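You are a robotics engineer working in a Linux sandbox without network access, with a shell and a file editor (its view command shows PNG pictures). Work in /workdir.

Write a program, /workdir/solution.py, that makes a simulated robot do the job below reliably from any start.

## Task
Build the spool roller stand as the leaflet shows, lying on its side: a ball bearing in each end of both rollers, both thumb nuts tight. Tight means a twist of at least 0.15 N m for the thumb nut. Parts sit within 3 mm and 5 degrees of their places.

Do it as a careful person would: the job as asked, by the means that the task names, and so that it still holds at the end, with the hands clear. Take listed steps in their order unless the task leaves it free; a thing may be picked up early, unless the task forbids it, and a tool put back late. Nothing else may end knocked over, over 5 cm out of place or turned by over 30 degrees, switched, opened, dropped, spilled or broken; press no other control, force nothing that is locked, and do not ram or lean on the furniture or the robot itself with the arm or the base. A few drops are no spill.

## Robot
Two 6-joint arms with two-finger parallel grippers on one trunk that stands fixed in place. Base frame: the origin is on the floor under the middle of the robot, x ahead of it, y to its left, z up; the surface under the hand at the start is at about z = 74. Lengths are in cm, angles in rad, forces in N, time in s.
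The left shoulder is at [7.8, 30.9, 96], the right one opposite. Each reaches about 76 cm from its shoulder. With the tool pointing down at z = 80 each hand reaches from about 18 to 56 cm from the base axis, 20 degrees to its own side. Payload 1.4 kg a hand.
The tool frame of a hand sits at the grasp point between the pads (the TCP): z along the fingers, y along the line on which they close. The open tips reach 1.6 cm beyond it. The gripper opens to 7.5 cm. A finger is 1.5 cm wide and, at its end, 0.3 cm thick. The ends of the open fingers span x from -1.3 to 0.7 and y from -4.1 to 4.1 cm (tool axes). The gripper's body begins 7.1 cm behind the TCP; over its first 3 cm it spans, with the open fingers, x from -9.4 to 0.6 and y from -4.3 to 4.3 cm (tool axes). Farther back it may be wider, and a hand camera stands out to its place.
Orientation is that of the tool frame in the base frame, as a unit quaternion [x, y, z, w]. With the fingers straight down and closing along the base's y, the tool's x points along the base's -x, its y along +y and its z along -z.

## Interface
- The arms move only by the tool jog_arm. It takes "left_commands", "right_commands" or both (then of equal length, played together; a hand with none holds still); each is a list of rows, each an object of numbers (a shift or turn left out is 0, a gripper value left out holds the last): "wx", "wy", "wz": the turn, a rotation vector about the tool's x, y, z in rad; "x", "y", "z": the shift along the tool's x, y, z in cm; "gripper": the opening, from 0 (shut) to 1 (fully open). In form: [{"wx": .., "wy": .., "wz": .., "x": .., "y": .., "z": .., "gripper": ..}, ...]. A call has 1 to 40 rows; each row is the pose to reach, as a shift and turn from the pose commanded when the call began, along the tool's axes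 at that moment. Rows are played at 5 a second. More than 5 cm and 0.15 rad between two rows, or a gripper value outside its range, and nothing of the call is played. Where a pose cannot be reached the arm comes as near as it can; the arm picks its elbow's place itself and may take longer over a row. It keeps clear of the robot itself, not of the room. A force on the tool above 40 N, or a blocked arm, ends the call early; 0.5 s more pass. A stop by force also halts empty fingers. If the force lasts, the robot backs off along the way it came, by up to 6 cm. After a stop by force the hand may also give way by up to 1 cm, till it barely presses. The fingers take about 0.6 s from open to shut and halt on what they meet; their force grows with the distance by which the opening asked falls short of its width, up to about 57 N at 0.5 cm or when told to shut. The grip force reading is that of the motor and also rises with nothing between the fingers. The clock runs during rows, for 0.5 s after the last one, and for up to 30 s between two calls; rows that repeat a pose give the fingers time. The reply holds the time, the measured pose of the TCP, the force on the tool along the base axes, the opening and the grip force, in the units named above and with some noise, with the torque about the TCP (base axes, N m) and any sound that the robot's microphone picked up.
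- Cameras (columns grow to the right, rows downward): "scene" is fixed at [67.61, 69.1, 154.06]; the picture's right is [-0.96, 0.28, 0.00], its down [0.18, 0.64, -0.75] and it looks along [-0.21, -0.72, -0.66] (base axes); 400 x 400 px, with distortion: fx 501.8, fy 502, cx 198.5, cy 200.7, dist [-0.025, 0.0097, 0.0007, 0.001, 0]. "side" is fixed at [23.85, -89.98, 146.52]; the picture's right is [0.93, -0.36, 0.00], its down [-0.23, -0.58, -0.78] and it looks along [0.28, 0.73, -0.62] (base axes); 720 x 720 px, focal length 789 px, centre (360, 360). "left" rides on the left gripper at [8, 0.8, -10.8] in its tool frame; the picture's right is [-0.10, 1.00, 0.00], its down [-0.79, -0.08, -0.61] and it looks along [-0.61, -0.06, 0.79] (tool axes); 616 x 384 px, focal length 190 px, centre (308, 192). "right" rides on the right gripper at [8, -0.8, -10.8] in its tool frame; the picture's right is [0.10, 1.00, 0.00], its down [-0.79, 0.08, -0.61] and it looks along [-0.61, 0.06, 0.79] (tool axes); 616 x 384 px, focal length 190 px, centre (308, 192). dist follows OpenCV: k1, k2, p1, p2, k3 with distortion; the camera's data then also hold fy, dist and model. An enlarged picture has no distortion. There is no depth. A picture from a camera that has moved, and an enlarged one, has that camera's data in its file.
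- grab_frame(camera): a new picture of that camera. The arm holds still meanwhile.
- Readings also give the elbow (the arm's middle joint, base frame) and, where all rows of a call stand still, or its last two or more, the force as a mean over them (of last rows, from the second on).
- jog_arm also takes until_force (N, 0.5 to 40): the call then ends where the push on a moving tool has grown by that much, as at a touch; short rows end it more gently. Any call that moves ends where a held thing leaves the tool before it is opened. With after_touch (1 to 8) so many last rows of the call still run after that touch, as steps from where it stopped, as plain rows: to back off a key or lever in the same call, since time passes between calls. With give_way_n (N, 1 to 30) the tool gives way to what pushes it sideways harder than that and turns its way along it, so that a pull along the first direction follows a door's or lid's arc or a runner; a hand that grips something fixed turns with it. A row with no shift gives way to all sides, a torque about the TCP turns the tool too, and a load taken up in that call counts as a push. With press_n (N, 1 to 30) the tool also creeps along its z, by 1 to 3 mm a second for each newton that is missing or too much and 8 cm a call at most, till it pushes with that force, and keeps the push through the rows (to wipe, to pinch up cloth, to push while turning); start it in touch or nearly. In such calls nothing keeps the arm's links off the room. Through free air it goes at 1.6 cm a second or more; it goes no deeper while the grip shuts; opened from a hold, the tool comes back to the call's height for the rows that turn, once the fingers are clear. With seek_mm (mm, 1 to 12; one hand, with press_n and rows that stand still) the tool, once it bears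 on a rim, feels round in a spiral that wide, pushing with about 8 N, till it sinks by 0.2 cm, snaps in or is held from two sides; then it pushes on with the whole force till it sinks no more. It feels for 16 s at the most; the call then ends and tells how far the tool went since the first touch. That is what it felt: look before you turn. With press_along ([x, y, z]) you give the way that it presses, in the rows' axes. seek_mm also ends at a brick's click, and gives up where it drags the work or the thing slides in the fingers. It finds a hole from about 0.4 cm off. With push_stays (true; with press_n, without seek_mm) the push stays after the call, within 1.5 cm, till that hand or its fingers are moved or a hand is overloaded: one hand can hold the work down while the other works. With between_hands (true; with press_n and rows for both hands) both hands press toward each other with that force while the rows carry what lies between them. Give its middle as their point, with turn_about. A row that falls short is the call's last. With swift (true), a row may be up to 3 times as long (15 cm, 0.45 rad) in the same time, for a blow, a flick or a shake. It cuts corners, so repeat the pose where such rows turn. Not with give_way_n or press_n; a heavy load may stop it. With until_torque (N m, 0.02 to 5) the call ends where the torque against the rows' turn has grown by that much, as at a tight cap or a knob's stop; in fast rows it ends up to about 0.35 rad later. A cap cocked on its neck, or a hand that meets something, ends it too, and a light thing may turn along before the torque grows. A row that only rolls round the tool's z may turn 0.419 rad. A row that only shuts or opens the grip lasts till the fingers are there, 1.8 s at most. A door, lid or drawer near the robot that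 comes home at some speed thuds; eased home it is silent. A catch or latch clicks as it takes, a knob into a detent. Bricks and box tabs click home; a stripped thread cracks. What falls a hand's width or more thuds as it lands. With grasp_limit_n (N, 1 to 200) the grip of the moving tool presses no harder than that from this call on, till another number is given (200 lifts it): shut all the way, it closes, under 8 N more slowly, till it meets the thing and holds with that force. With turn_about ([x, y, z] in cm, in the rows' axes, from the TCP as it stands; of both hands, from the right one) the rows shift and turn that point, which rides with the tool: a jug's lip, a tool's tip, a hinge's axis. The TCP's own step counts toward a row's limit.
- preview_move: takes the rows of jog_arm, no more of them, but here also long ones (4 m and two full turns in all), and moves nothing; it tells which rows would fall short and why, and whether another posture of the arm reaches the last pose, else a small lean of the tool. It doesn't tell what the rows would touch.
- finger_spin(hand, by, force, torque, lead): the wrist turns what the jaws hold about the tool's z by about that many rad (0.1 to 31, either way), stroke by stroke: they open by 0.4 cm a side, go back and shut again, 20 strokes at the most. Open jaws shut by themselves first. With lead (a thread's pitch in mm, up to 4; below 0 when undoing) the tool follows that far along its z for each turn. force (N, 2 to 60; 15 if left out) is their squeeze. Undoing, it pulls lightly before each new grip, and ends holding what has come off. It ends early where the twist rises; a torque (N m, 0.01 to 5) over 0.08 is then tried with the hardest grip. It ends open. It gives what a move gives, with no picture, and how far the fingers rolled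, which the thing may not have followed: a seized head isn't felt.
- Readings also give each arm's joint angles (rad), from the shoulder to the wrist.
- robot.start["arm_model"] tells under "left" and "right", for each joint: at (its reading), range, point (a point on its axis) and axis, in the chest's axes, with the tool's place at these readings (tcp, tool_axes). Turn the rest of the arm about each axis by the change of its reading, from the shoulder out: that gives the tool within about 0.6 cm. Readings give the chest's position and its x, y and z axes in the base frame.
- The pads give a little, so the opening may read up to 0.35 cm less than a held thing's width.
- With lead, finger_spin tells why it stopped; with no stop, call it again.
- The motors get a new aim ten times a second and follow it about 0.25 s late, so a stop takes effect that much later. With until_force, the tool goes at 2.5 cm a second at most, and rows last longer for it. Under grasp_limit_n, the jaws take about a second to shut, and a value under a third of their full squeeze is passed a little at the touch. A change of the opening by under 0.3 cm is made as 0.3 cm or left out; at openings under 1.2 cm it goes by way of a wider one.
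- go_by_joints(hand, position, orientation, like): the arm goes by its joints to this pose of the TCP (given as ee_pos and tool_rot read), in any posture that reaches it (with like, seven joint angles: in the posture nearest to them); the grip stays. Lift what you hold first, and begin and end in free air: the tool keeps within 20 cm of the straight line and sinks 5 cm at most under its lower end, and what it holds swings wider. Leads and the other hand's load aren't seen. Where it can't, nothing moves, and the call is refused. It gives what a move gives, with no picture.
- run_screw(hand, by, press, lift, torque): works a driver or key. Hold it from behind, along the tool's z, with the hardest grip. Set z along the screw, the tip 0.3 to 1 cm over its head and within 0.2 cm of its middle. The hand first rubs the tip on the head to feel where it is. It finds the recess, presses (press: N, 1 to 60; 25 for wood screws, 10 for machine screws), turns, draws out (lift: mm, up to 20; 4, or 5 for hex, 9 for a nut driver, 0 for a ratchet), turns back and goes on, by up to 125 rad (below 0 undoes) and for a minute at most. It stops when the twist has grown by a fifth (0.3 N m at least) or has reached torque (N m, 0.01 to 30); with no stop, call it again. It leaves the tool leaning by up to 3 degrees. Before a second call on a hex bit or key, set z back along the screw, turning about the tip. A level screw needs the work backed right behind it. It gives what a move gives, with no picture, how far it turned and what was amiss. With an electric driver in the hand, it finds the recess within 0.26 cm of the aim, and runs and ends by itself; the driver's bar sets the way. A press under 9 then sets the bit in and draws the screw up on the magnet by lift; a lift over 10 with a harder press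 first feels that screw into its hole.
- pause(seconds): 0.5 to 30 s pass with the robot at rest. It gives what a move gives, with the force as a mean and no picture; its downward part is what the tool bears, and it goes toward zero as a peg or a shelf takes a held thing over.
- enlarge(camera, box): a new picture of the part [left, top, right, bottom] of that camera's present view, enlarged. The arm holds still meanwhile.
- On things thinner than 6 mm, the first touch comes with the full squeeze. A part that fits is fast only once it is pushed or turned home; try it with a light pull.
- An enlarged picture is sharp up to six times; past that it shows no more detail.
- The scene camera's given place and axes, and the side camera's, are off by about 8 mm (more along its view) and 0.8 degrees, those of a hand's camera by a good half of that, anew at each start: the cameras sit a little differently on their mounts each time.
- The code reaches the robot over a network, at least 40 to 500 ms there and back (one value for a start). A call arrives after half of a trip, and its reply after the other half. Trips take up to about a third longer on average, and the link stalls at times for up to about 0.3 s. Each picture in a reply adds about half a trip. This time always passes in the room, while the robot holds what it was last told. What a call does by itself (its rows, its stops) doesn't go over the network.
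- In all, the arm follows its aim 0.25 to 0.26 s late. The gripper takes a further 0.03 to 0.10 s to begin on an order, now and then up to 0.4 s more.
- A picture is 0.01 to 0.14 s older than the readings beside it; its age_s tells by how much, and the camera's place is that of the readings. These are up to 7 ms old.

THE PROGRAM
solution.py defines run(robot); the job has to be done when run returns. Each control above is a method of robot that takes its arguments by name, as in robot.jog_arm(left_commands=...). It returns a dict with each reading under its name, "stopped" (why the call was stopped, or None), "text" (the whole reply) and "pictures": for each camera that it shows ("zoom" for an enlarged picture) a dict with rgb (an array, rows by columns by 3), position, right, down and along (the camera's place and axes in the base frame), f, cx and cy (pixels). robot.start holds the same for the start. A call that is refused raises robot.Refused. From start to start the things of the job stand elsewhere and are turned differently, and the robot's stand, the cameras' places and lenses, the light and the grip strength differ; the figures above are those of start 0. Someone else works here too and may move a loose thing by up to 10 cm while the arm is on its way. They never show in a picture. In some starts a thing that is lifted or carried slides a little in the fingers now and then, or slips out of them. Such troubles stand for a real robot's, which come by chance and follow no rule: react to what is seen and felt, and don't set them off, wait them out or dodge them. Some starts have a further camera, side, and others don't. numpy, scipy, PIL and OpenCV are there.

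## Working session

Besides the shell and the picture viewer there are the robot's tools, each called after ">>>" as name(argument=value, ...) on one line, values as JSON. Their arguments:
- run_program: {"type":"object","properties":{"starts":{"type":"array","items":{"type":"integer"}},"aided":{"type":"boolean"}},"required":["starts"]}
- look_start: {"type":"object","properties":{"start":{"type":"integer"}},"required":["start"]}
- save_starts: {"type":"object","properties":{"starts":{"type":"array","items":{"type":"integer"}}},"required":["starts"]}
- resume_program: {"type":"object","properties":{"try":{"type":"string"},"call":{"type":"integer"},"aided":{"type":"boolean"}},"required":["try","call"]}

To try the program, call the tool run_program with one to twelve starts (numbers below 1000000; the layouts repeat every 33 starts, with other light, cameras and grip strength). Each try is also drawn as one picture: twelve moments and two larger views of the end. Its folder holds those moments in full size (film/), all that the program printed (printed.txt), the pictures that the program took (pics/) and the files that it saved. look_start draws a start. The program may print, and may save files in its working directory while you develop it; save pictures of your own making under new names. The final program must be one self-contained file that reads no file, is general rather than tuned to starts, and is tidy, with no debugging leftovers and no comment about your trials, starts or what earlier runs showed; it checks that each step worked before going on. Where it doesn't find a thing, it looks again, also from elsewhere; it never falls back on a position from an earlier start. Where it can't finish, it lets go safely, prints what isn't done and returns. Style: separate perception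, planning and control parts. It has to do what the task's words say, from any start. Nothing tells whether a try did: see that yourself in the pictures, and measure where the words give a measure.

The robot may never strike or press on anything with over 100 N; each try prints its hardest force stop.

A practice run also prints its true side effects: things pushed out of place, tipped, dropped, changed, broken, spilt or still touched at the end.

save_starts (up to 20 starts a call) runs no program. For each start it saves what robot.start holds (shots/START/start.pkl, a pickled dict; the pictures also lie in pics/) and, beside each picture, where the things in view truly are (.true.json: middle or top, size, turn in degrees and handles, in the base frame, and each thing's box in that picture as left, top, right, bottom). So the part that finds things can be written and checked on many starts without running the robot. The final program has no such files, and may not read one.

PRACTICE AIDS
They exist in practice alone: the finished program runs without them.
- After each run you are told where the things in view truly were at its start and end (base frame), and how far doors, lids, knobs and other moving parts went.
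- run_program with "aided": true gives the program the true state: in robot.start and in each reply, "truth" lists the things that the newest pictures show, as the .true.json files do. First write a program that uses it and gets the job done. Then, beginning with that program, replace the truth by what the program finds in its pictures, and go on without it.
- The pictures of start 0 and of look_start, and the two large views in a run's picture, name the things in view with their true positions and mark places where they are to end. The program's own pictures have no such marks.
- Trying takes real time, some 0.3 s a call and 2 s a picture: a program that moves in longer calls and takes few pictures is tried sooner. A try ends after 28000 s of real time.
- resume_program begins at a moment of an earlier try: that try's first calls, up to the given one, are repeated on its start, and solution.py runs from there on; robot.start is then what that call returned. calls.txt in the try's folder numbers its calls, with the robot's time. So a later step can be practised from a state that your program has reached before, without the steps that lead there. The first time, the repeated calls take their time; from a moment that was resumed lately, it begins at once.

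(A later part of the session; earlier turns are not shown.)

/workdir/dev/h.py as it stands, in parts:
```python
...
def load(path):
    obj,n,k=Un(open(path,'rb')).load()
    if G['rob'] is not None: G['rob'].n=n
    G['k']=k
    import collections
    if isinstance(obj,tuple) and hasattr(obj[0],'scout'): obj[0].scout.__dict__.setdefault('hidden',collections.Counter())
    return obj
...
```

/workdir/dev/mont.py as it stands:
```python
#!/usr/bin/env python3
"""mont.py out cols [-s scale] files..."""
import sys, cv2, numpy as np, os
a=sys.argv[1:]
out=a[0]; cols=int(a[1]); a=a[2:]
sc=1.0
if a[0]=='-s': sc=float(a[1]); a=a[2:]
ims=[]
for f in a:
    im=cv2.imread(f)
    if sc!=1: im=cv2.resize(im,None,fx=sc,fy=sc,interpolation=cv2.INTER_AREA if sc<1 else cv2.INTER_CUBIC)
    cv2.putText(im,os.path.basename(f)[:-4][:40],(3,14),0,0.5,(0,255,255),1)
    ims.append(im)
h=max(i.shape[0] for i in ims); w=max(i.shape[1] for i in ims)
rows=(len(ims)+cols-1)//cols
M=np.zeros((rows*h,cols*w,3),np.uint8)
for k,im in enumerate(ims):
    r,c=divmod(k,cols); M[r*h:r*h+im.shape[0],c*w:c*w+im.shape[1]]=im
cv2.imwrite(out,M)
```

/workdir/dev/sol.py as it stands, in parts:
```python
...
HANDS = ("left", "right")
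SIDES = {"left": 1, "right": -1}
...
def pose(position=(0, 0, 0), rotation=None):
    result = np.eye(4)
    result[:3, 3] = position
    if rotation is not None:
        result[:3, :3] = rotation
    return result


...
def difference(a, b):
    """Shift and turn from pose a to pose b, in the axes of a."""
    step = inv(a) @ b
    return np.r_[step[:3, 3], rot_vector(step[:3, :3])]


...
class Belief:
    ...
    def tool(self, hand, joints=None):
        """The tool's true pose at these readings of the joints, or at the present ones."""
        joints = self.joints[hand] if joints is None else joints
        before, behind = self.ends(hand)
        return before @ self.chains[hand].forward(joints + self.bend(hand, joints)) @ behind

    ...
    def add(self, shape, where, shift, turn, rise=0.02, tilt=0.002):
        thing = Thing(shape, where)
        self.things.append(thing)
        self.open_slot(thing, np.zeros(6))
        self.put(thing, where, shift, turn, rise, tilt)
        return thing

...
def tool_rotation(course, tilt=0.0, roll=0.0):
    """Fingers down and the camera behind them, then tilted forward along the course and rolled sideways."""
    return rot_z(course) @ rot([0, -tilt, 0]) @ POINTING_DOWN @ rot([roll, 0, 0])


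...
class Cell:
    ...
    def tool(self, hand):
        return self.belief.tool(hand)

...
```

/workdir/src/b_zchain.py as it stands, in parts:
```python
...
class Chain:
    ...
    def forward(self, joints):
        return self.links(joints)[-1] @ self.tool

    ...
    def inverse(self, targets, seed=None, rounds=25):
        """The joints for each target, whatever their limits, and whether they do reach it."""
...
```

```bash
cd /workdir && for s in $(seq 412 423); do echo "$s $(stat -c %y runs/046_start$s/ck_0[159].pkl runs/046_start$s/ck_end.pkl | cut -c12-16 | tr '\n' ' ')"; done; head -150 runs/046_start412/log.txt | cut -c1-150 | grep -vE "^   fit" | head -40; grep -E "^   fit" runs/046_start412/log.txt | head -110 | cut -c1-70 | paste - - 
```

```text
412 09:11 09:49 10:12 11:02 
413 09:10 09:20 09:33 10:22 
414 09:09 09:28 09:38 10:30 
415 09:09 09:18 09:28 10:17 
416 09:10 09:17 09:26 10:14 
417 09:09 09:17 09:26 10:17 
418 09:11 09:20 09:29 10:16 
419 09:09 09:17 09:26 10:14 
420 09:10 09:19 09:27 10:12 
421 09:10 09:19 09:29 10:16 
422 09:10 09:18 09:27 10:15 
423 09:10 09:18 09:27 10:11 
== checkpoint 00 call 0 t=0.0 cpu=1
STEP 0 finding the parts
   NEW [2] leaflet [72.9, -3.4, 87.3] y-90 t0
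   NEW [42] pla filament spool [77.0, -55.0, 77.2] y130 t0
bearing      [31.38 19.29 75.61] -67 3 err [-1.02  1.09] 0.0
roller       [35.83 12.74 73.99] 46 4 err [-0.97  1.44] 0.0
bearing      [30.23 35.21 75.6 ] -113 1 err [-1.47  1.41] 0.0
bearing      [30.66 29.83 75.6 ] -122 1 err [-1.24  1.23] 0.0
bearing      [31.08 24.53 75.6 ] -138 2 err [-1.12  1.13] 0.0
axle plate   [43.61  0.31 74.01] 48 3 err [-0.79  1.11] 0.4
cross brace  [ 38.21 -32.63  74.5 ] 96 2 err [-0.69  0.87] 0.8
thumb nut    [ 40.2  -17.73  73.99] 127 4 err [-0.7   1.07] 0.0
side plate   [ 52.18 -18.02  75.2 ] 62 3 err [-0.62  1.08] 0.6
thumb nut    [33.19 -2.4  74.  ] -69 2 err [-0.81  1.1 ] 0.0
left [[-17.0, -7.0, -6.0, -8.0, -17.0, 54.0], [0.0, 24.0, 6.0, 9.0, 1.0, 0.0], [0.0, -0.0, -0.0, -0.0, -1.0, 0.0]] [[-0.06, -0.11, 0.02], [-0.28, -0.2
right [[10.0, 13.0, 5.0, 23.0, 11.0, -43.0], [0.0, 8.0, 1.0, -1.0, -0.0, 0.0], [3.0, -0.0, 1.0, 1.0, 0.0, 1.0]] [[0.19, 1.06, 0.32], [0.09, -0.05, -0.
== checkpoint 01 call 53 t=101.7 cpu=25
STEP 1 setting out the axle plate
  search [53] roller 0 [45.  0. 74.]
   truth: [([36.8, 11.3, 77.7], 0), ([49.5, 38.9, 77.7], 0)]
  forget [57] thumb nut [ 40.22 -17.74  73.99]
  forget [62] roller [35.78 12.67 73.99]
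  forget [62] side plate [ 52.22 -18.    75.2 ]
   fit   1 [4] roller     117/117 at [35.8  12.53 73.88] d [-0.27  0.1	   fit   2 [5] roller      89/113 at [35.82 12.59 73.85] d [-0.32  0.0
   fit   3 [5] roller      61/160 at [31.41 19.09 74.18] d [-1.55  0.3	   fit   4 [5] bearing     57/ 80 at [29.95 25.12 75.77] d [0.18 0.16 
   fit   5 [6] bearing     54/ 80 at [30.04 24.83 76.59] d [0.48 0.17 	   fit   6 [6] bearing     73/ 80 at [30.2  19.79 75.84] d [0.04 0.2  
   fit   7 [7] bearing     75/ 80 at [30.26 19.58 76.46] d [0.26 0.17 	   fit   8 [7] bearing     47/ 80 at [29.95 30.3  75.8 ] d [0.73 0.06 
   fit   9 [8] bearing     52/ 80 at [29.98 30.07 76.47] d [0.96 0.05 	   fit  10 [8] bearing     22/ 80 at [ 60.5  -13.54  75.57] d [-0.03  
   fit  11 [10] roller     103/167 at [46.92 37.36 74.61] d [0.14 0.08	   fit  12 [11] roller      95/174 at [47.04 37.47 73.69] d [-0.02  0.
   fit  13 [11] roller      21/118 at [61.25 16.49 74.4 ] d [-1.91  0.	   fit  14 [13] roller     153/184 at [34.27 11.86 74.12] d [ 1.03 -0.
   fit  15 [14] roller     126/183 at [34.3  11.88 74.26] d [ 0.99 -0.	   fit  16 [14] plate      139/184 at [41.62 -0.02 73.56] d [-0.39 -1.
   fit  17 [15] plate      182/184 at [41.72 -0.29 73.26] d [-0.52 -1.	   fit  18 [15] plate      143/184 at [ 49.56 -17.91  73.8 ] d [-3.61 
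   fit  19 [16] plate      183/183 at [ 49.96 -18.96  73.16] d [-4.32 	   fit  20 [16] roller     152/183 at [34.27 11.9  74.2 ] d [-0.24  0.
   fit  21 [17] roller     139/182 at [34.32 11.97 74.42] d [-0.16  0.	   fit  22 [17] roller     140/182 at [47.52 39.52 73.52] d [-1.11 -0.
   fit  23 [18] roller     138/182 at [47.6  39.59 73.39] d [-1.22 -0.	   fit  24 [18] thumb nut   85/ 86 at [31.23 -3.32 73.97] d [ 0.77 -0.
   fit  25 [19] thumb nut   45/ 86 at [31.42 -2.33 74.79] d [ 1.78 -0.	   fit  26 [21] plate      181/181 at [ 51.03 -17.27  71.92] d [-2.07 
   fit  27 [22] plate      181/181 at [ 50.98 -17.11  72.04] d [-1.95 	   fit  28 [22] plate      182/184 at [42.77  1.61 72.95] d [-0.5  -0.
   fit  29 [23] plate      180/184 at [42.75  1.63 72.95] d [-0.5  -0.	   fit  30 [23] roller     107/128 at [36.01 13.45 74.29] d [-0.74 -0.
   fit  31 [24] roller      85/128 at [36.   13.34 74.33] d [-0.82 -0.	   fit  32 [24] thumb nut   81/ 86 at [32.7  -0.57 73.26] d [ 0.   -0.
   fit  33 [25] thumb nut   74/ 86 at [32.72 -0.52 73.36] d [ 0.06 -0.	   fit  34 [25] thumb nut   62/102 at [32.71 -0.59 73.66] d [-0.06 -0.
   fit  35 [25] thumb nut   47/ 86 at [ 39.09 -14.28  73.91] d [-0.28 	   fit  36 [25] bearing     30/ 80 at [66.2  -1.87 75.94] d [-4.53 -0.
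   fit  37 [27] roller     134/178 at [34.51 13.51 73.68] d [-1.32  1.	   fit  38 [27] thumb nut   49/ 86 at [33.27 -0.78 73.74] d [-0.1  -0.
   fit  39 [28] thumb nut   52/ 86 at [33.18 -0.64 74.05] d [ 0.   -0.	   fit  40 [28] bearing     60/ 80 at [31.03 20.15 75.73] d [-0.45  0.
   fit  41 [28] plate       73/145 at [ 50.23 -13.1   74.27] d [ 0.28 	   fit  42 [29] plate       35/151 at [ 51.09 -14.62  73.24] d [-0.61 
   fit  43 [29] roller     101/190 at [46.24 40.12 73.8 ] d [-0.6  -0.	   fit  44 [30] roller      49/190 at [46.16 39.92 73.91] d [-0.41 -0.
   fit  45 [30] roller      68/182 at [28.09 31.64 74.  ] d [-0.16  0.	   fit  46 [30] roller      65/160 at [28.91 18.58 74.09] d [-0.24  0.
   fit  47 [30] roller      75/190 at [61.   18.87 73.92] d [-1.53 -0.	   fit  48 [30] roller     104/190 at [46.56 40.42 73.53] d [ 2.13  0.
   fit  49 [31] roller      48/190 at [46.44 40.16 73.68] d [ 2.4   0.	   fit  50 [31] roller      63/160 at [28.92 18.57 74.06] d [1.51 3.22
   fit  51 [31] thumb nut   42/ 86 at [ 39.61 -14.39  73.94] d [-0.3  	   fit  52 [31] thumb nut   20/ 86 at [20.01 21.32 73.8 ] d [ 0.18 -0.
   fit  53 [31] thumb nut   26/ 86 at [20.18 14.02 74.2 ] d [ 1.29 -2.	   fit  54 [31] bearing     75/ 80 at [29.7  35.56 75.74] d [-0.14  0.
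   fit  55 [32] bearing     66/ 80 at [29.7  35.54 75.84] d [-0.12  0.	   fit  56 [32] bearing     70/ 80 at [30.04 30.18 75.68] d [-0.17 -0.
   fit  57 [33] bearing     73/ 80 at [30.11 30.26 75.56] d [-0.28 -0.	   fit  58 [33] bearing     66/ 80 at [30.4  24.86 75.75] d [ 0.   -0.
   fit  59 [34] bearing     80/ 80 at [30.61 25.02 75.31] d [-0.26 -0.	   fit  60 [38] plate      176/184 at [45.7  -0.53 74.77] d [-0.96  0.
   fit  61 [39] plate      172/184 at [45.77 -0.48 74.6 ] d [-0.87  0.	   fit  62 [39] cross brac 152/168 at [ 37.71 -33.03  74.25] d [-1.05 
   fit  63 [40] cross brac 136/164 at [ 37.69 -32.82  74.45] d [-0.84 	   fit  64 [40] roller       6/168 at [ 20.49 -22.55  74.05] d [-3.22 
   fit  65 [40] thumb nut   85/ 86 at [ 40.86 -18.01  73.77] d [-0.03 	   fit  66 [41] thumb nut   76/ 86 at [ 40.79 -17.87  74.32] d [ 0.13 
   fit  67 [41] thumb nut   62/102 at [ 40.8  -17.87  74.7 ] d [-0.01 	   fit  68 [43] roller       7/140 at [ 20.89 -51.5   74.21] d [-2.55 
   fit  69 [43] roller      31/104 at [ 41.54 -33.34  74.25] d [ 1.13 	   fit  70 [43] roller      39/188 at [ 68.25 -23.82  73.57] d [ 1.39 
   fit  71 [43] thumb nut   32/ 86 at [ 68.21 -54.51  73.94] d [ 0.18 	   fit  72 [45] plate      180/184 at [46.41  0.8  74.55] d [1.23 0.48
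   fit  73 [45] roller     132/192 at [37.86 13.02 74.02] d [ 1.7  -2.	   fit  74 [45] thumb nut   86/ 86 at [32.99 -2.31 74.01] d [-1.07 -0.
   fit  75 [46] thumb nut   76/ 86 at [33.08 -2.81 74.48] d [-1.5  -0.	   fit  76 [46] thumb nut   86/ 86 at [ 40.14 -17.94  74.04] d [0.02 0
   fit  77 [46] plate      182/182 at [ 52.17 -18.22  75.36] d [-0.36 	   fit  78 [47] plate      181/182 at [ 52.14 -18.26  75.43] d [-0.4  
   fit  79 [47] roller      67/190 at [64.48 -7.4  74.11] d [-4.02  0.	   fit  80 [47] thumb nut   46/ 86 at [ 68.49 -55.13  73.84] d [ 0.93 
   fit  81 [47] thumb nut   42/ 86 at [ 68.13 -54.05  74.05] d [-0.51 	   fit  82 [47] thumb nut   38/ 86 at [ 71.24 -47.42  73.82] d [-0.63 
   fit  83 [47] thumb nut   41/ 86 at [ 72.93 -45.56  74.05] d [-0.41 	   fit  84 [47] thumb nut   38/ 86 at [ 76.44 -45.34  73.87] d [-0.67 
   fit  85 [49] plate      181/184 at [43.18  0.18 74.21] d [-0.2   0.	   fit  86 [49] plate      152/152 at [ 52.18 -18.12  75.19] d [ 0.03 
   fit  87 [49] thumb nut   84/ 86 at [33.07 -2.61 74.2 ] d [-1.24 -0.	   fit  88 [50] thumb nut   77/ 86 at [33.11 -2.74 74.44] d [-1.35 -0.
   fit  89 [50] thumb nut   86/ 86 at [ 40.09 -17.95  74.43] d [0.01 0	   fit  90 [50] roller      41/186 at [20.21 -2.07 73.98] d [-1.97 -0.
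   fit  91 [50] thumb nut   84/ 86 at [33.11 -2.57 73.93] d [-0.27  0.	   fit  92 [51] thumb nut   79/ 86 at [33.19 -2.75 74.34] d [-0.07  0.
   fit  93 [51] thumb nut   63/102 at [33.17 -2.76 74.73] d [-0.   -0.	   fit  94 [53] plate      167/167 at [ 52.22 -18.31  75.14] d [-0.08 
   fit  95 [53] roller     162/189 at [35.83 12.64 74.1 ] d [ 0.04 -0.	   fit  96 [53] cross brac 152/153 at [ 38.37 -32.88  74.44] d [-0.19 
   fit  97 [53] thumb nut   86/ 86 at [ 40.36 -17.86  73.55] d [-0.16 	   fit  98 [53] thumb nut   86/ 86 at [33.09 -2.28 73.75] d [-0.23  0.
   fit  99 [53] bearing     57/ 80 at [31.15 19.46 75.7 ] d [-0.14 -0.	   fit 100 [53] bearing     56/ 80 at [31.01 24.72 75.61] d [-0.01 -0.
   fit 101 [53] roller      58/190 at [28.55 18.52 74.08] d [-0.51 -0.	   fit 102 [53] roller      46/144 at [28.39 24.23 74.09] d [-1.07 -0.
   fit 103 [56] thumb nut   21/ 86 at [ 40.16 -17.4   73.58] d [ 0.29 	   fit 104 [57] thumb nut   49/ 86 at [ 40.86 -15.84  73.48] d [ 1.12 
   fit 105 [57] thumb nut   82/ 86 at [33.63 -2.09 73.68] d [-0.13  0.	   fit 106 [57] roller      79/183 at [ 60.54 -13.8   73.23] d [ 0.78 
   fit 107 [58] roller      48/192 at [ 60.82 -13.36  73.56] d [ 1.26 	   fit 108 [58] roller      52/137 at [60.18 -7.48 73.71] d [ 1.04  0.
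   fit 109 [58] roller      63/176 at [ 38.09 -28.37  75.94] d [-0.87 	   fit 110 [58] roller      65/156 at [60.63 15.21 74.15] d [-0.89 -0.
```

```bash
cd /workdir && head -8 runs/046_start412/calls.txt | cut -c1-160; ls runs/046_start412/pics | head -20 | tr '\n' ' '; cd dev; python3 - <<'EOF'
import h as H, sol as S, numpy as np, json, glob
for s in range(412,424):
    job,k=H.load(f'/workdir/runs/046_start{s}/ck_01.pkl'); j0,_=H.load(f'/workdir/runs/046_start{s}/ck_00.pkl')
    print(s,*[(S.difference(j0.cell.eyes[h].mount,job.cell.eyes[h].mount)*H.MM).round(1) for h in S.HANDS], [round(job.cell.eyes[h].frame.f,1) for h in S.HANDS])
EOF
```

```text
1 6.6 s jog_arm
2 11.9 s jog_arm
3 12.1 s enlarge
4 12.8 s grab_frame
5 13.5 s enlarge
6 14.3 s enlarge
7 14.8 s enlarge
8 15.2 s enlarge
000_left.json 000_left.png 000_right.json 000_right.png 000_scene.json 000_scene.png 000_side.json 000_side.png 005_zoom.json 005_zoom.png 006_left.json 006_left.png 007_zoom.json 007_zoom.png 008_zoom.json 008_zoom.png 009_zoom.json 009_zoom.png 010_zoom.json 010_zoom.png 412 [ 5.2 -2.8  1.3  0.  -0.3 -0.4] [ 2.1 -3.  -2.3 -0.2  0.3  0.1] [190.2, 190.2]
413 [ 7.4  0.5  4.6 -0.2  0.1  0.3] [ 0.2 -0.2 -7.1 -0.  -0.1 -0. ] [190.2, 190.2]
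414 [ 1.3 -1.3 -3.2 -0.3 -0.1 -0.3] [-3.1 -1.   1.5 -0.4 -0.1 -0.2] [190.2, 190.2]
415 [ 0.8  0.5 -0.7 -0.  -0.   0.1] [-2.6  4.7  3.3 -0.   0.1  0.1] [190.2, 190.2]
416 [ 6.8 -1.2  0.9 -0.4 -0.  -0.3] [ 1.2  1.1 -7.5  0.   0.1 -0.3] [190.2, 190.2]
417 [ 1.2  0.6  2.9 -0.3  0.2  0.1] [-2.7  0.4  2.   0.1  0.2 -0.1] [190.2, 190.2]
418 [-5.4  8.1 -4.4 -0.5 -0.1 -0.4] [-4.2  1.5 -3.9 -0.1  0.2  0.1] [190.2, 190.2]
419 [-0.2  0.2  1.   0.2  0.1  0.2] [-3.9 -5.4 -2.3 -0.3  0.1  0.6] [190.2, 190.2]
420 [-1.1  2.6 11.6 -0.2 -0.1  0.2] [ 1.8  2.1 -5.   0.  -0.1  0. ] [190.2, 190.2]
421 [ 0.1 -4.   2.4 -0.1  0.1 -0.4] [ 2.6 -4.6  5.5 -0.3  0.  -0.2] [190.2, 190.2]
422 [ 2.6  2.3 -5.   0.1  0.1 -0.2] [ 3.7  2.  -1.8 -0.1  0.2  0.1] [190.2, 190.2]
423 [-3.   4.5 -2.6 -0.3  0.2 -0.1] [-0.4  1.5 -3.2  0.1 -0.1 -0.1] [190.2, 190.2]
```

```bash
cd /workdir && sed -n 1,94p src/c_vision.py | grep -v '^$' | head -90; python3 dev/mont.py view/a.png 3 -s 0.8 runs/046_start412/pics/005_zoom.png runs/046_start412/pics/006_left.png runs/046_start412/pics/008_zoom.png runs/046_start412/pics/009_zoom.png $(ls runs/046_start412/f/*roller.jpg | sed -n '60p;70p') $(ls runs/046_start412/f/*axle.jpg | head -3)
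```

```text
# ======================================================================================
# Perception: pictures, and fitting a shape to the edges in them
# ======================================================================================
WOOD = np.array([1.0, 0.72, 0.39])
CHANNELS = {                      # weights on red, green and blue once the bench has the colour WOOD
    "orange": (1.0, -1.39, 0.0),
    "red": (1.0, -0.5, -0.5),
    "blue": (-0.8, 0.0, 0.8),
    "pale": (-0.39, 0.0, 1.0),
    "steel": (-0.39, 0.0, 1.0),
    "bright": (0.5, 0.4, 0.1),
    "dark": (0.5, 0.4, 0.1),
    "any": (0.4, 0.4, 0.3),       # edges in this channel may rise or fall
}
CHANNEL_INDEX = {name: i for i, name in enumerate(CHANNELS)}
def camera_pose(data):
    return pose(data["position"], nearest_rotation(np.column_stack([data["right"], data["down"], data["along"]])))
def colour_gains(rgb):
    """The factors that give the bench in this picture the colour WOOD."""
    colours = rgb.reshape(-1, 3) + 1.0
    redder, yellower = np.log(colours[:, 0] / colours[:, 1]), np.log(colours[:, 1] / colours[:, 2])
    wooden = (redder > 0.05) & (redder < 0.55) & (yellower > 0.4) & (yellower < 0.95) & (colours[:, 0] > 60)
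    return WOOD / np.median(colours[wooden] if wooden.any() else colours, axis=0)
class Picture:
    """A picture with its camera's pose and its colours scaled to those of the bench."""
    def __init__(self, data, gains):
        self.rgb = data["rgb"].astype(np.float32) * gains.astype(np.float32)
        self.pose = camera_pose(data)
        self.f = float(data["f"])
        self.centre = np.array([data["cx"], data["cy"]], float) - 0.5
        self.size = np.array(self.rgb.shape[1::-1])
        self.channels = self.rgb @ np.array(list(CHANNELS.values()), np.float32).T
        steel, dark = (self.channels[..., CHANNEL_INDEX[name]] for name in ("steel", "dark"))
        steel[:], dark[:] = steel.clip(None, 0.22), -np.sqrt(dark + 0.01)
        self.blockers = []
        self.known_gradients = {}
    def project(self, points):
        local = apply(inv(self.pose), points)
        return self.centre + self.f * local[..., :2] / np.maximum(local[..., 2:], 0.1)
    def ray(self, pixels):
        flat = (np.asarray(pixels, float) - self.centre) / self.f
        return unit(np.concatenate([flat, np.ones_like(flat[..., :1])], -1)) @ self.pose[:3, :3].T
    def on_level(self, pixels, height):
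        """Where the rays through these pixels meet a level plane."""
        rays = self.ray(pixels)
        reach = (height - self.pose[2, 3]) / np.minimum(rays[..., 2:], -1e-3)
        return self.pose[:3, 3] + rays * reach
    def holds(self, pixels, margin=2):
        return np.all((pixels >= margin) & (pixels <= self.size - 1 - margin), axis=-1)
    def sample(self, pixels, image=None):
        image = self.rgb if image is None else image
        grid = np.asarray(pixels, np.float32).reshape(len(pixels), -1, 2)
        values = cv2.remap(image, grid[..., 0], grid[..., 1], cv2.INTER_LINEAR, borderMode=cv2.BORDER_REPLICATE)
        return values.reshape(np.shape(pixels)[:-1] + image.shape[2:])
    def gradients(self, blur):
        """For each pixel and channel, the rise across an edge that is about blur pixels wide."""
        if blur not in self.known_gradients:
            smooth = cv2.GaussianBlur(self.channels, (0, 0), blur)
            self.known_gradients[blur] = np.stack(np.gradient(smooth, axis=(1, 0)), -1) * 2.5 * blur
        return self.known_gradients[blur]
    def sees(self, points, blockers=()):
        """Which of these points lie in the picture and behind none of the solids."""
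        eye = self.pose[:3, 3]
        seen = self.holds(self.project(points)) & ((points - eye) @ self.pose[:3, 2] > 1)
        for solid in itertools.chain(self.blockers, blockers):
            seen[seen] = ~solid.blocks(eye, points[seen])
        return seen
@dataclass
class Fit:
    pose: np.ndarray
    spread: np.ndarray            # covariance of the shift and turn, in the shape's axes
    matched: np.ndarray           # for each edge point in view, whether it lies on an edge
    weights: np.ndarray
    @property
```

View /workdir/view/a.png

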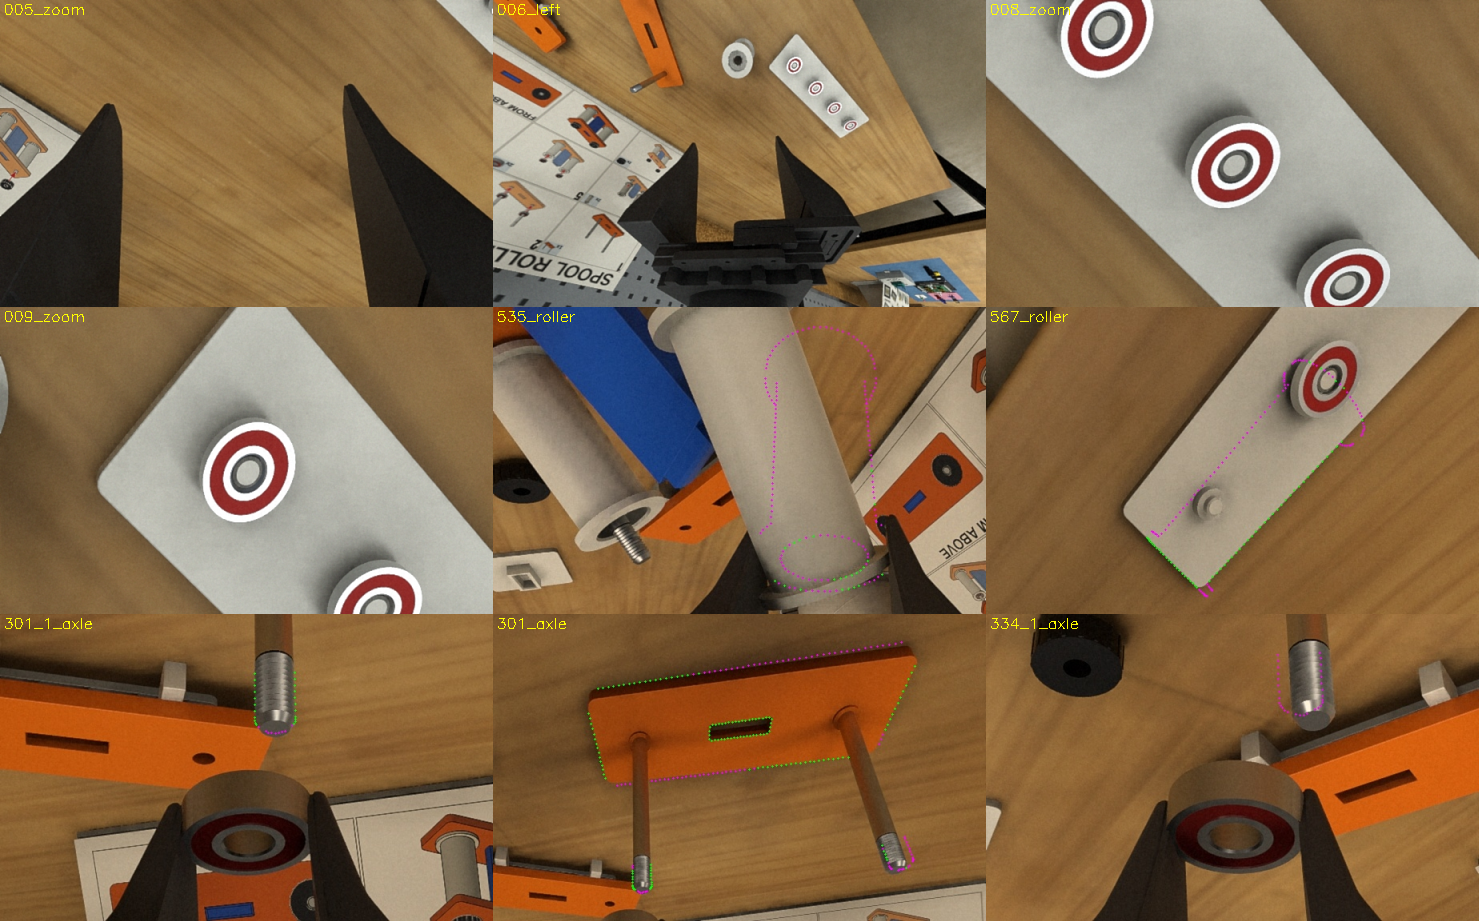

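```bash
cd /workdir/dev; python3 - <<'EOF'
import h as H, sol as S, numpy as np
for s,cks in ((412,'01 02 03 04 06 07 09 end'),(414,'01 03 09'),(421,'01 09')):
  for c in cks.split():
    job,k=H.load(f'/workdir/runs/046_start{s}/ck_{c}.pkl'); b=job.belief
    for h in S.HANDS[:1] if s==412 else S.HANDS: print(s,c,h,(b.errors[h][:3]*1000).round(0).astype(int).tolist(),b.errors[h][3:,:3].round(2).tolist(),(b.errors[h][3:,3:]*1000).round(0).astype(int).tolist())
EOF
grep -E "^   fit" ../runs/046_start412/log.txt | sed -n '1,37p;103,135p' | awk '{split($0,a,"/"); print}' | cut -c5-150 | grep -vE " +[0-9]{1,2}/1[0-9][0-9] "
```

```text
412 01 left [[-17, -7, -6, -8, -17, 54], [0, 24, 6, 9, 1, 0], [0, 0, 0, 0, -1, 0]] [[-0.06, -0.11, 0.02], [-0.28, -0.21, -0.03]] [[-1, -8, 0], [-1, 7, 2]]
412 02 left [[-8, -21, 5, -27, -12, 61], [0, 23, 9, 10, 3, 0], [0, 0, 0, 0, 0, 0]] [[-0.35, 0.19, 0.2], [-0.22, -0.29, -0.08]] [[-3, 1, 0], [-6, 13, 2]]
412 03 left [[-20, 60, -8, -91, -3, 18], [0, -23, 1, -64, 2, 0], [2, 4, -5, -30, 9, -6]] [[-2.63, 0.27, 1.22], [-0.15, -0.2, -0.5]] [[7, 4, 0], [12, 7, 2]]
412 04 left [[-26, 65, -16, -97, -14, 7], [0, -28, 5, -63, 2, 0], [-1, 0, -4, -16, 1, 0]] [[-2.82, 0.28, 1.12], [-0.1, -0.2, -0.54]] [[8, 4, 0], [3, 10, 2]]
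412 06 left [[-24, 66, -15, -100, -13, 9], [0, -28, 6, -63, 1, 0], [0, 0, 0, -1, 0, 0]] [[-2.87, 0.32, 1.17], [-0.12, -0.22, -0.54]] [[7, 5, 0], [2, 11, 3]]
412 07 left [[-27, 78, -29, -102, -11, 8], [0, -34, 22, -78, 7, 0], [1, 0, -2, -14, 1, -3]] [[-3.28, 0.15, 1.21], [0.01, -0.15, -0.35]] [[3, -5, 0], [6, 7, 2]]
412 09 left [[-27, 74, -27, -102, -12, 7], [0, -33, 19, -80, 8, 0], [0, 1, -1, -12, 3, -2]] [[-3.28, 0.15, 1.08], [0.03, -0.15, -0.38]] [[3, -4, 0], [5, 7, 2]]
412 end left [[-20, 73, -26, -108, -6, 12], [0, -32, 22, -60, -27, 0], [0, 0, 0, 0, 0, 0]] [[-3.31, 0.39, 1.09], [0.03, -0.12, -0.32]] [[1, -6, 0], [10, 9, 1]]
414 01 left [[6, 5, 21, 24, 23, -12], [0, 9, -1, -5, 0, 0], [0, 0, 0, 0, 0, 0]] [[0.73, -0.37, 0.27], [0.06, -0.01, -0.01]] [[-2, -13, 0], [1, 2, 0]]
414 01 right [[-8, -3, 19, 27, -20, 21], [0, 8, 0, -13, 1, 0], [0, -1, 1, 1, 3, 0]] [[0.71, -0.74, 0.33], [0.01, -0.02, -0.01]] [[-2, -5, 0], [1, -3, 1]]
414 03 left [[4, 3, 9, 38, 21, -14], [0, 13, -3, -2, -1, 0], [3, 3, 1, -2, 8, -2]] [[0.71, -0.42, 0.02], [0.04, -0.0, 0.06]] [[0, -16, 0], [1, 2, 0]]
414 03 right [[-7, 6, 5, 34, -24, 22], [0, 10, -4, -12, 2, 0], [0, 0, 0, 0, 0, 0]] [[0.53, -0.88, 0.12], [0.07, -0.04, -0.02]] [[-4, -11, 0], [4, -3, 1]]
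414 09 left [[1, 7, 4, 42, 18, -14], [0, 10, 1, 6, 0, 0], [0, 0, 1, 2, 1, 0]] [[0.6, -0.48, -0.11], [0.05, -0.0, 0.06]] [[0, -18, 0], [0, 2, 0]]
414 09 right [[-8, 0, 3, 44, -25, 21], [0, 9, -4, -7, 1, 0], [0, 0, 0, 0, 0, 0]] [[0.56, -0.77, -0.17], [0.03, -0.04, 0.02]] [[-6, -11, 0], [3, -2, 1]]
421 01 left [[-6, -14, 3, -19, 10, -48], [0, 18, 3, 2, 0, 0], [0, 0, 0, 0, 0, 0]] [[-0.81, -0.32, 0.38], [0.02, 0.01, -0.02]] [[2, -1, 0], [-5, 0, 1]]
421 01 right [[3, 9, 3, 52, 4, -27], [0, 3, 0, -5, 0, 0], [0, 0, 1, 1, 1, 0]] [[1.42, -0.2, 0.31], [0.09, -0.1, 0.02]] [[-7, -7, 0], [-5, -3, 1]]
421 09 left [[-3, -2, -7, -13, 14, -48], [0, 12, 1, 7, 3, 0], [0, 1, 1, 4, 3, 0]] [[-0.9, -0.3, 0.03], [0.07, 0.04, -0.07]] [[0, -5, 0], [-4, 3, 1]]
421 09 right [[5, 6, -5, 65, 4, -23], [0, 11, -4, -8, 0, 0], [0, 0, 0, 0, 0, 0]] [[1.53, -0.18, 0.03], [0.09, -0.08, 0.06]] [[-4, -12, 0], [-4, -4, 1]]
it   1 [4] roller     117/117 at [35.8  12.53 73.88] d [-0.27  0.13 -0.12] [ 0.7   1.3  -0.67] sd [2.61 2.63 1.61]
it   4 [5] bearing     57/ 80 at [29.95 25.12 75.77] d [0.18 0.16 0.17] [ 0.02  0.17 -0.06] sd [1.28 1.34 0.39]
it   5 [6] bearing     54/ 80 at [30.04 24.83 76.59] d [0.48 0.17 0.99] [-1.23  1.36  0.41] sd [1.28 1.34 0.39]
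it   6 [6] bearing     73/ 80 at [30.2  19.79 75.84] d [0.04 0.2  0.24] [ 0.02  0.18 -0.01] sd [1.27 1.26 0.38]
it   7 [7] bearing     75/ 80 at [30.26 19.58 76.46] d [0.26 0.17 0.86] [-1.12  1.58  0.55] sd [1.27 1.26 0.38]
it   8 [7] bearing     47/ 80 at [29.95 30.3  75.8 ] d [0.73 0.06 0.2 ] [-0.09  0.24  0.03] sd [1.2  1.39 0.38]
it   9 [8] bearing     52/ 80 at [29.98 30.07 76.47] d [0.96 0.05 0.87] [-1.9   1.46  0.45] sd [1.2  1.39 0.38]
it  10 [8] bearing     22/ 80 at [ 60.5  -13.54  75.57] d [-0.03  0.03 -0.03] [ 0.14 -0.02 -0.03] sd [1.26 2.63 0.45]
it  11 [10] roller     103/167 at [46.92 37.36 74.61] d [0.14 0.08 0.61] [-1.   -1.19 -2.08] sd [1.24 1.35 0.42]
it  14 [13] roller     153/184 at [34.27 11.86 74.12] d [ 1.03 -0.01  0.12] [-4.42 -4.38  7.06] sd [0.47 0.66 0.35]
it  15 [14] roller     126/183 at [34.3  11.88 74.26] d [ 0.99 -0.01  0.27] [-3.68 -5.1   6.95] sd [0.47 0.66 0.35]
it  16 [14] plate      139/184 at [41.62 -0.02 73.56] d [-0.39 -1.13 -1.04] [ 2.91  2.38 -2.07] sd [1.43 1.51 0.74]
it  17 [15] plate      182/184 at [41.72 -0.29 73.26] d [-0.52 -1.38 -1.34] [ 5.51  3.91 -3.07] sd [1.43 1.51 0.74]
it  18 [15] plate      143/184 at [ 49.56 -17.91  73.8 ] d [-3.61 -1.57 -0.8 ] [2.4  1.05 3.33] sd [1.86 1.89 0.87]
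it  19 [16] plate      183/183 at [ 49.96 -18.96  73.16] d [-4.32 -2.44 -1.44] [5.93 2.73 0.04] sd [1.86 1.89 0.87]
it  20 [16] roller     152/183 at [34.27 11.9  74.2 ] d [-0.24  0.7   0.2 ] [6.37 0.15 3.87] sd [1.34 1.33 0.35]
it  21 [17] roller     139/182 at [34.32 11.97 74.42] d [-0.16  0.66  0.42] [6.44 1.35 5.76] sd [1.34 1.33 0.35]
it  22 [17] roller     140/182 at [47.52 39.52 73.52] d [-1.11 -0.28 -0.48] [-5.15 -2.18 -2.41] sd [1.37 1.58 0.4 ]
it  23 [18] roller     138/182 at [47.6  39.59 73.39] d [-1.22 -0.27 -0.61] [-5.25 -2.26 -2.52] sd [1.37 1.58 0.4 ]
it  24 [18] thumb nut   85/ 86 at [31.23 -3.32 73.97] d [ 0.77 -0.32 -0.03] [1.6  0.02 0.59] sd [1.38 1.9  0.57]
it  25 [19] thumb nut   45/ 86 at [31.42 -2.33 74.79] d [ 1.78 -0.28  0.79] [4.58 0.99 2.07] sd [1.38 1.9  0.57]
it  26 [21] plate      181/181 at [ 51.03 -17.27  71.92] d [-2.07 -2.96 -2.68] [3.21 0.2  0.03] sd [1.94 1.35 0.84]
it  27 [22] plate      181/181 at [ 50.98 -17.11  72.04] d [-1.95 -2.83 -2.56] [ 6.22  0.49 -0.19] sd [1.94 1.35 0.84]
it  28 [22] plate      182/184 at [42.77  1.61 72.95] d [-0.5  -0.78 -1.65] [ 2.14  0.91 -2.41] sd [1.43 1.26 0.71]
it  29 [23] plate      180/184 at [42.75  1.63 72.95] d [-0.5  -0.75 -1.65] [ 6.04  1.59 -2.99] sd [1.43 1.26 0.71]
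it  30 [23] roller     107/128 at [36.01 13.45 74.29] d [-0.74 -0.03  0.29] [0.21 0.34 0.09] sd [1.3  1.33 0.37]
it  32 [24] thumb nut   81/ 86 at [32.7  -0.57 73.26] d [ 0.   -0.22 -0.74] [-0.08 -0.42  0.22] sd [1.18 1.24 0.34]
it  33 [25] thumb nut   74/ 86 at [32.72 -0.52 73.36] d [ 0.06 -0.21 -0.64] [ 2.27 -1.39  0.2 ] sd [1.18 1.24 0.34]
it  35 [25] thumb nut   47/ 86 at [ 39.09 -14.28  73.91] d [-0.28 -0.08 -0.09] [-0.05  0.15  0.03] sd [1.18 1.5  0.35]
it  36 [25] bearing     30/ 80 at [66.2  -1.87 75.94] d [-4.53 -0.79  0.34] [-0.05  0.4  -1.18] sd [1.26 1.74 0.39]
it  37 [27] roller     134/178 at [34.51 13.51 73.68] d [-1.32  1.25 -0.33] [ 1.68  0.05 -4.57] sd [0.66 0.41 0.35]
it 103 [56] thumb nut   21/ 86 at [ 40.16 -17.4   73.58] d [ 0.29 -0.16 -0.41] [-0.17 -0.44  0.05] sd [0.42 0.43 0.45]
it 104 [57] thumb nut   49/ 86 at [ 40.86 -15.84  73.48] d [ 1.12 -1.66 -0.52] [ 1.42 -0.36  0.46] sd [0.69 0.7  0.49]
it 105 [57] thumb nut   82/ 86 at [33.63 -2.09 73.68] d [-0.13  0.52 -0.31] [0.31 0.27 0.24] sd [0.38 0.4  0.4 ]
it 113 [61] side plate  58/216 at [ 51.23 -17.76  74.19] d [-0.24  0.97 -1.  ] [1.5  0.36 0.06] sd [0.46 0.39 0.46]
it 114 [62] side plate 103/216 at [ 52.61 -19.23  71.87] d [-0.88 -0.93 -3.32] [ 4.3  -0.41  2.21] sd [0.72 0.67 0.52]
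it 115 [62] thumb nut   83/ 86 at [33.7  -1.69 74.04] d [-0.5   0.75  0.05] [0.49 0.95 0.3 ] sd [0.42 0.41 0.4 ]
it 117 [62] roller     105/192 at [47.41 41.33 73.92] d [-3.62  0.02 -0.08] [-0.95  0.06  0.15] sd [1.05 1.17 0.69]
it 124 [66] thumb nut   83/ 86 at [32.7  -2.93 73.46] d [ 0.29 -0.64 -0.53] [ 0.29  0.55 -0.13] sd [0.33 0.36 0.35]
it 137 [101] roller     110/129 at [36.52 11.87 73.74] d [-0.47  0.26 -0.26] [ 0.22 -0.14 -0.  ] sd [1.07 1.06 0.64]
```

```bash
cd /workdir/dev; cat > t_prior.py <<'EOF'
import h as H, sol as S, numpy as np, glob, os, re, pickle
rows=[]; seen=set()
for ck in sorted(glob.glob('/workdir/runs/0[34]*/ck_09.pkl'))[::-1]:
    st=int(ck.split('start')[1].split('/')[0])
    if st in seen: continue
    try: job,k=H.load(ck); b=job.belief; assert b.errors['left'].shape==(5,6)
    except Exception as e: continue
    seen.add(st); rows.append((st,b))
print(len(rows))
pickle.dump([(st,b.errors,b.chains,b.covariance[:60,:60]) for st,b in rows],open('/tmp/errs.pkl','wb'))
np.set_printoptions(precision=2,suppress=True,linewidth=200)
E=np.array([b.errors[h] for st,b in rows for h in S.HANDS])
print('rms',np.sqrt((E**2).mean(0))*[[1000]*6,[1000]*6,[1000]*6,[1,1,1,1000,1000,1000],[1,1,1,1000,1000,1000]])
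print('mean',E.mean(0)*[[1000]*6,[1000]*6,[1000]*6,[1,1,1,1000,1000,1000],[1,1,1,1000,1000,1000]])
print('max',np.abs(E).max(0)*[[1000]*6,[1000]*6,[1000]*6,[1,1,1,1000,1000,1000],[1,1,1,1000,1000,1000]])
def err(b,h,q):
    return S.difference(S.pose(b.chains[h].forward(q)[:3,3]),S.pose(b.tool(h,q)[:3,3]))[:3]
for name in ['home',(30,30,99),(30,20,80),(40,20,80),(40,20,90),(40,31,80),(45,10,80),(50,30,80),(35,31,90)]:
    D=[]
    for st,b in rows:
        for h in S.HANDS:
            ch=b.chains[h]
            q=ch.home if name=='home' else ch.inverse(S.pose(np.array(name)*[1,S.SIDES[h],1],S.tool_rotation(0)))[0]
            D.append(err(b,h,q))
    D=np.array(D); L,R=D[::2],D[1::2]
    print(name,'rms',np.sqrt((D**2).mean(0)),'L-R',np.sqrt(((L-R)**2).mean(0)/2),'max',np.abs(D).max(0))
EOF
python3 t_prior.py; cat ../src/b_zchain.py
```

```text
65
rms [[20.13 11.93  7.75 40.28 30.82 42.84]
 [ 0.    9.96  6.62 14.89  4.93  0.04]
 [ 0.86  0.79  0.53  1.63  1.72  0.59]
 [ 1.2   0.62  0.22  3.29 13.8   0.09]
 [ 0.07  0.05  0.07  3.42  3.9   0.96]]
mean [[ -5.12   5.25  -0.8   10.85  -6.78  -6.98]
 [  0.     8.41   0.01   5.72   2.26   0.01]
 [  0.39   0.17   0.22  -0.1    0.85  -0.27]
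 [ -0.15  -0.15  -0.02  -1.02 -12.66   0.01]
 [  0.06  -0.01  -0.01  -0.97   2.56   0.36]]
max [[ 62.63  74.27  26.73 102.03  85.06 138.55]
 [  0.    33.02  23.9   79.52  31.88   0.22]
 [  4.11   3.54   2.33  12.3    5.13   2.35]
 [  3.71   1.57   1.08  11.64  24.1    0.28]
 [  0.15   0.15   0.38  18.28   8.73   2.44]]
home rms [0.95 0.76 0.16] L-R [0.73 0.59 0.16] max [2.93 2.79 0.48]
(30, 30, 99) rms [0.97 0.55 0.19] L-R [0.69 0.27 0.14] max [2.26 1.72 0.62]
(30, 20, 80) rms [0.88 0.57 0.15] L-R [0.51 0.53 0.11] max [1.95 1.58 0.41]
(40, 20, 80) rms [0.89 0.67 0.1 ] L-R [0.48 0.52 0.09] max [1.99 1.93 0.3 ]
(40, 20, 90) rms [0.9  0.65 0.1 ] L-R [0.5  0.47 0.1 ] max [2.06 1.89 0.35]
(40, 31, 80) rms [0.97 0.68 0.13] L-R [0.68 0.31 0.12] max [2.13 2.36 0.39]
(45, 10, 80) rms [0.84 0.81 0.1 ] L-R [0.3  0.73 0.09] max [1.89 2.09 0.25]
(50, 30, 80) rms [0.99 0.82 0.11] L-R [0.67 0.39 0.12] max [2.13 2.93 0.34]
(35, 31, 90) rms [0.96 0.62 0.16] L-R [0.69 0.28 0.13] max [2.21 2.06 0.53]


# ======================================================================================
# Geometry: the arms
# ======================================================================================

def skew(v):
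    return np.cross(np.eye(3), v)


def poses(positions, rotations):
    """Like pose, for any number of them."""
    result = np.zeros(np.shape(rotations)[:-2] + (4, 4))
    result[..., :3, :3], result[..., :3, 3], result[..., 3, 3] = rotations, positions, 1
    return result


class Chain:
    """The kinematics of one arm as its readings describe it; all methods take whole batches."""
    STRAIGHTEST = 0.52            # with a straighter elbow, the joints' friction reads as a force on the tool
    WRIST_STOP = np.pi / 2

    def __init__(self, start, hand):
        model = start["arm_model"][hand]
        chest = pose(start["chest position"], nearest_rotation(np.transpose(start["chest axes"])))
        self.used = used = [i for i, (low, high) in enumerate(model["range"]) if high > low]
        self.home = np.array(model["at"])[used]
        self.low, self.high = np.array(model["range"])[used].T
        self.low[2] = self.STRAIGHTEST
        self.points = apply(chest, np.array(model["point"])[used])
        self.axes = unit(np.array(model["axis"])[used] @ chest[:3, :3].T)
        self.tool = chest @ pose(model["tcp"], nearest_rotation(np.transpose(model["tool_axes"])))
        self.shoulder = self.points[0]
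        self.generators = np.zeros((len(used), 4, 4))
        for generator, axis, point in zip(self.generators, self.axes, self.points):
            generator[:3, :3], generator[:3, 3] = skew(axis), np.cross(point, axis)

    def links(self, joints):
        """How each link has moved from its home; the links are the first axis of the result."""
        turns = np.moveaxis(np.asarray(joints) - self.home, -1, 0)[..., None, None]
        steps = [np.eye(4) + np.sin(t) * g + (1 - np.cos(t)) * (g @ g) for t, g in zip(turns, self.generators)]
        return np.array(list(itertools.accumulate(steps, np.matmul)))

    def forward(self, joints):
        return self.links(joints)[-1] @ self.tool

    def motion(self, joints):
        """The tool's pose, and the shift and turn that each joint gives the tool's point."""
        links = self.links(joints)
        tool = links[-1] @ self.tool
        axes = np.einsum("j...ab,jb->j...a", links[..., :3, :3], self.axes)
        points = np.einsum("j...ab,jb->j...a", links[..., :3, :3], self.points) + links[..., :3, 3]
        return tool, np.moveaxis(np.concatenate([np.cross(axes, tool[..., :3, 3] - points), axes], -1), 0, -1)

    def bearing(self, points):
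        away = np.asarray(points)[..., :2] - self.shoulder[:2]
        return np.arctan2(away[..., 1], away[..., 0])

    def seed(self, targets):
        """The home posture, swung round to each target and rolled like it."""
        joints = np.tile(self.home, (len(targets), 1))
        swing = wrap(self.bearing(targets[:, :3, 3]) - self.bearing(self.tool[:3, 3]))
        joints[:, 0] += swing * np.sign(self.axes[0, 2])
        turn = np.swapaxes(self.forward(joints)[:, :3, :3], 1, 2) @ targets[:, :3, :3]
        roll = np.arctan2(turn[:, 1, 0] - turn[:, 0, 1], turn[:, 0, 0] + turn[:, 1, 1])
        joints[:, -1] = wrap(joints[:, -1] + roll * np.sign(self.axes[-1] @ self.tool[:3, 2]))
        return joints

    def inverse(self, targets, seed=None, rounds=25):
        """The joints for each target, whatever their limits, and whether they do reach it."""
        batch = np.reshape(targets, (-1, 4, 4))
        joints = self.seed(batch) if seed is None else np.array(np.broadcast_to(seed, (len(batch), 6)))
        scale = np.array([1, 1, 1, 20, 20, 20])
        busy = np.arange(len(batch))
        for _ in range(rounds):
            tool, motion = self.motion(joints[busy])
            turn = Rotation.from_matrix(batch[busy, :3, :3] @ np.swapaxes(tool[:, :3, :3], 1, 2)).as_rotvec()
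            miss = np.hstack([batch[busy, :3, 3] - tool[:, :3, 3], turn]) * scale
            off = np.abs(miss).max(1) > 1e-3
            busy, miss, motion = busy[off], miss[off], motion[off] * scale[:, None]
            if not len(busy):
                break
            back = np.swapaxes(motion, 1, 2)
            step = np.linalg.solve(back @ motion + 0.3 * np.eye(6), back @ miss[..., None])[..., 0]
            joints[busy] += step / np.maximum(1, np.abs(step).max(1, keepdims=True) / 0.4)
        shape = np.shape(targets)[:-2]
        return joints.reshape(shape + (6,)), ~np.isin(np.arange(len(batch)), busy).reshape(shape)

    def room(self, joints):
        """How far the joint that is nearest to a limit is from it."""
        return np.minimum(joints - self.low, self.high - joints).min(-1)
```

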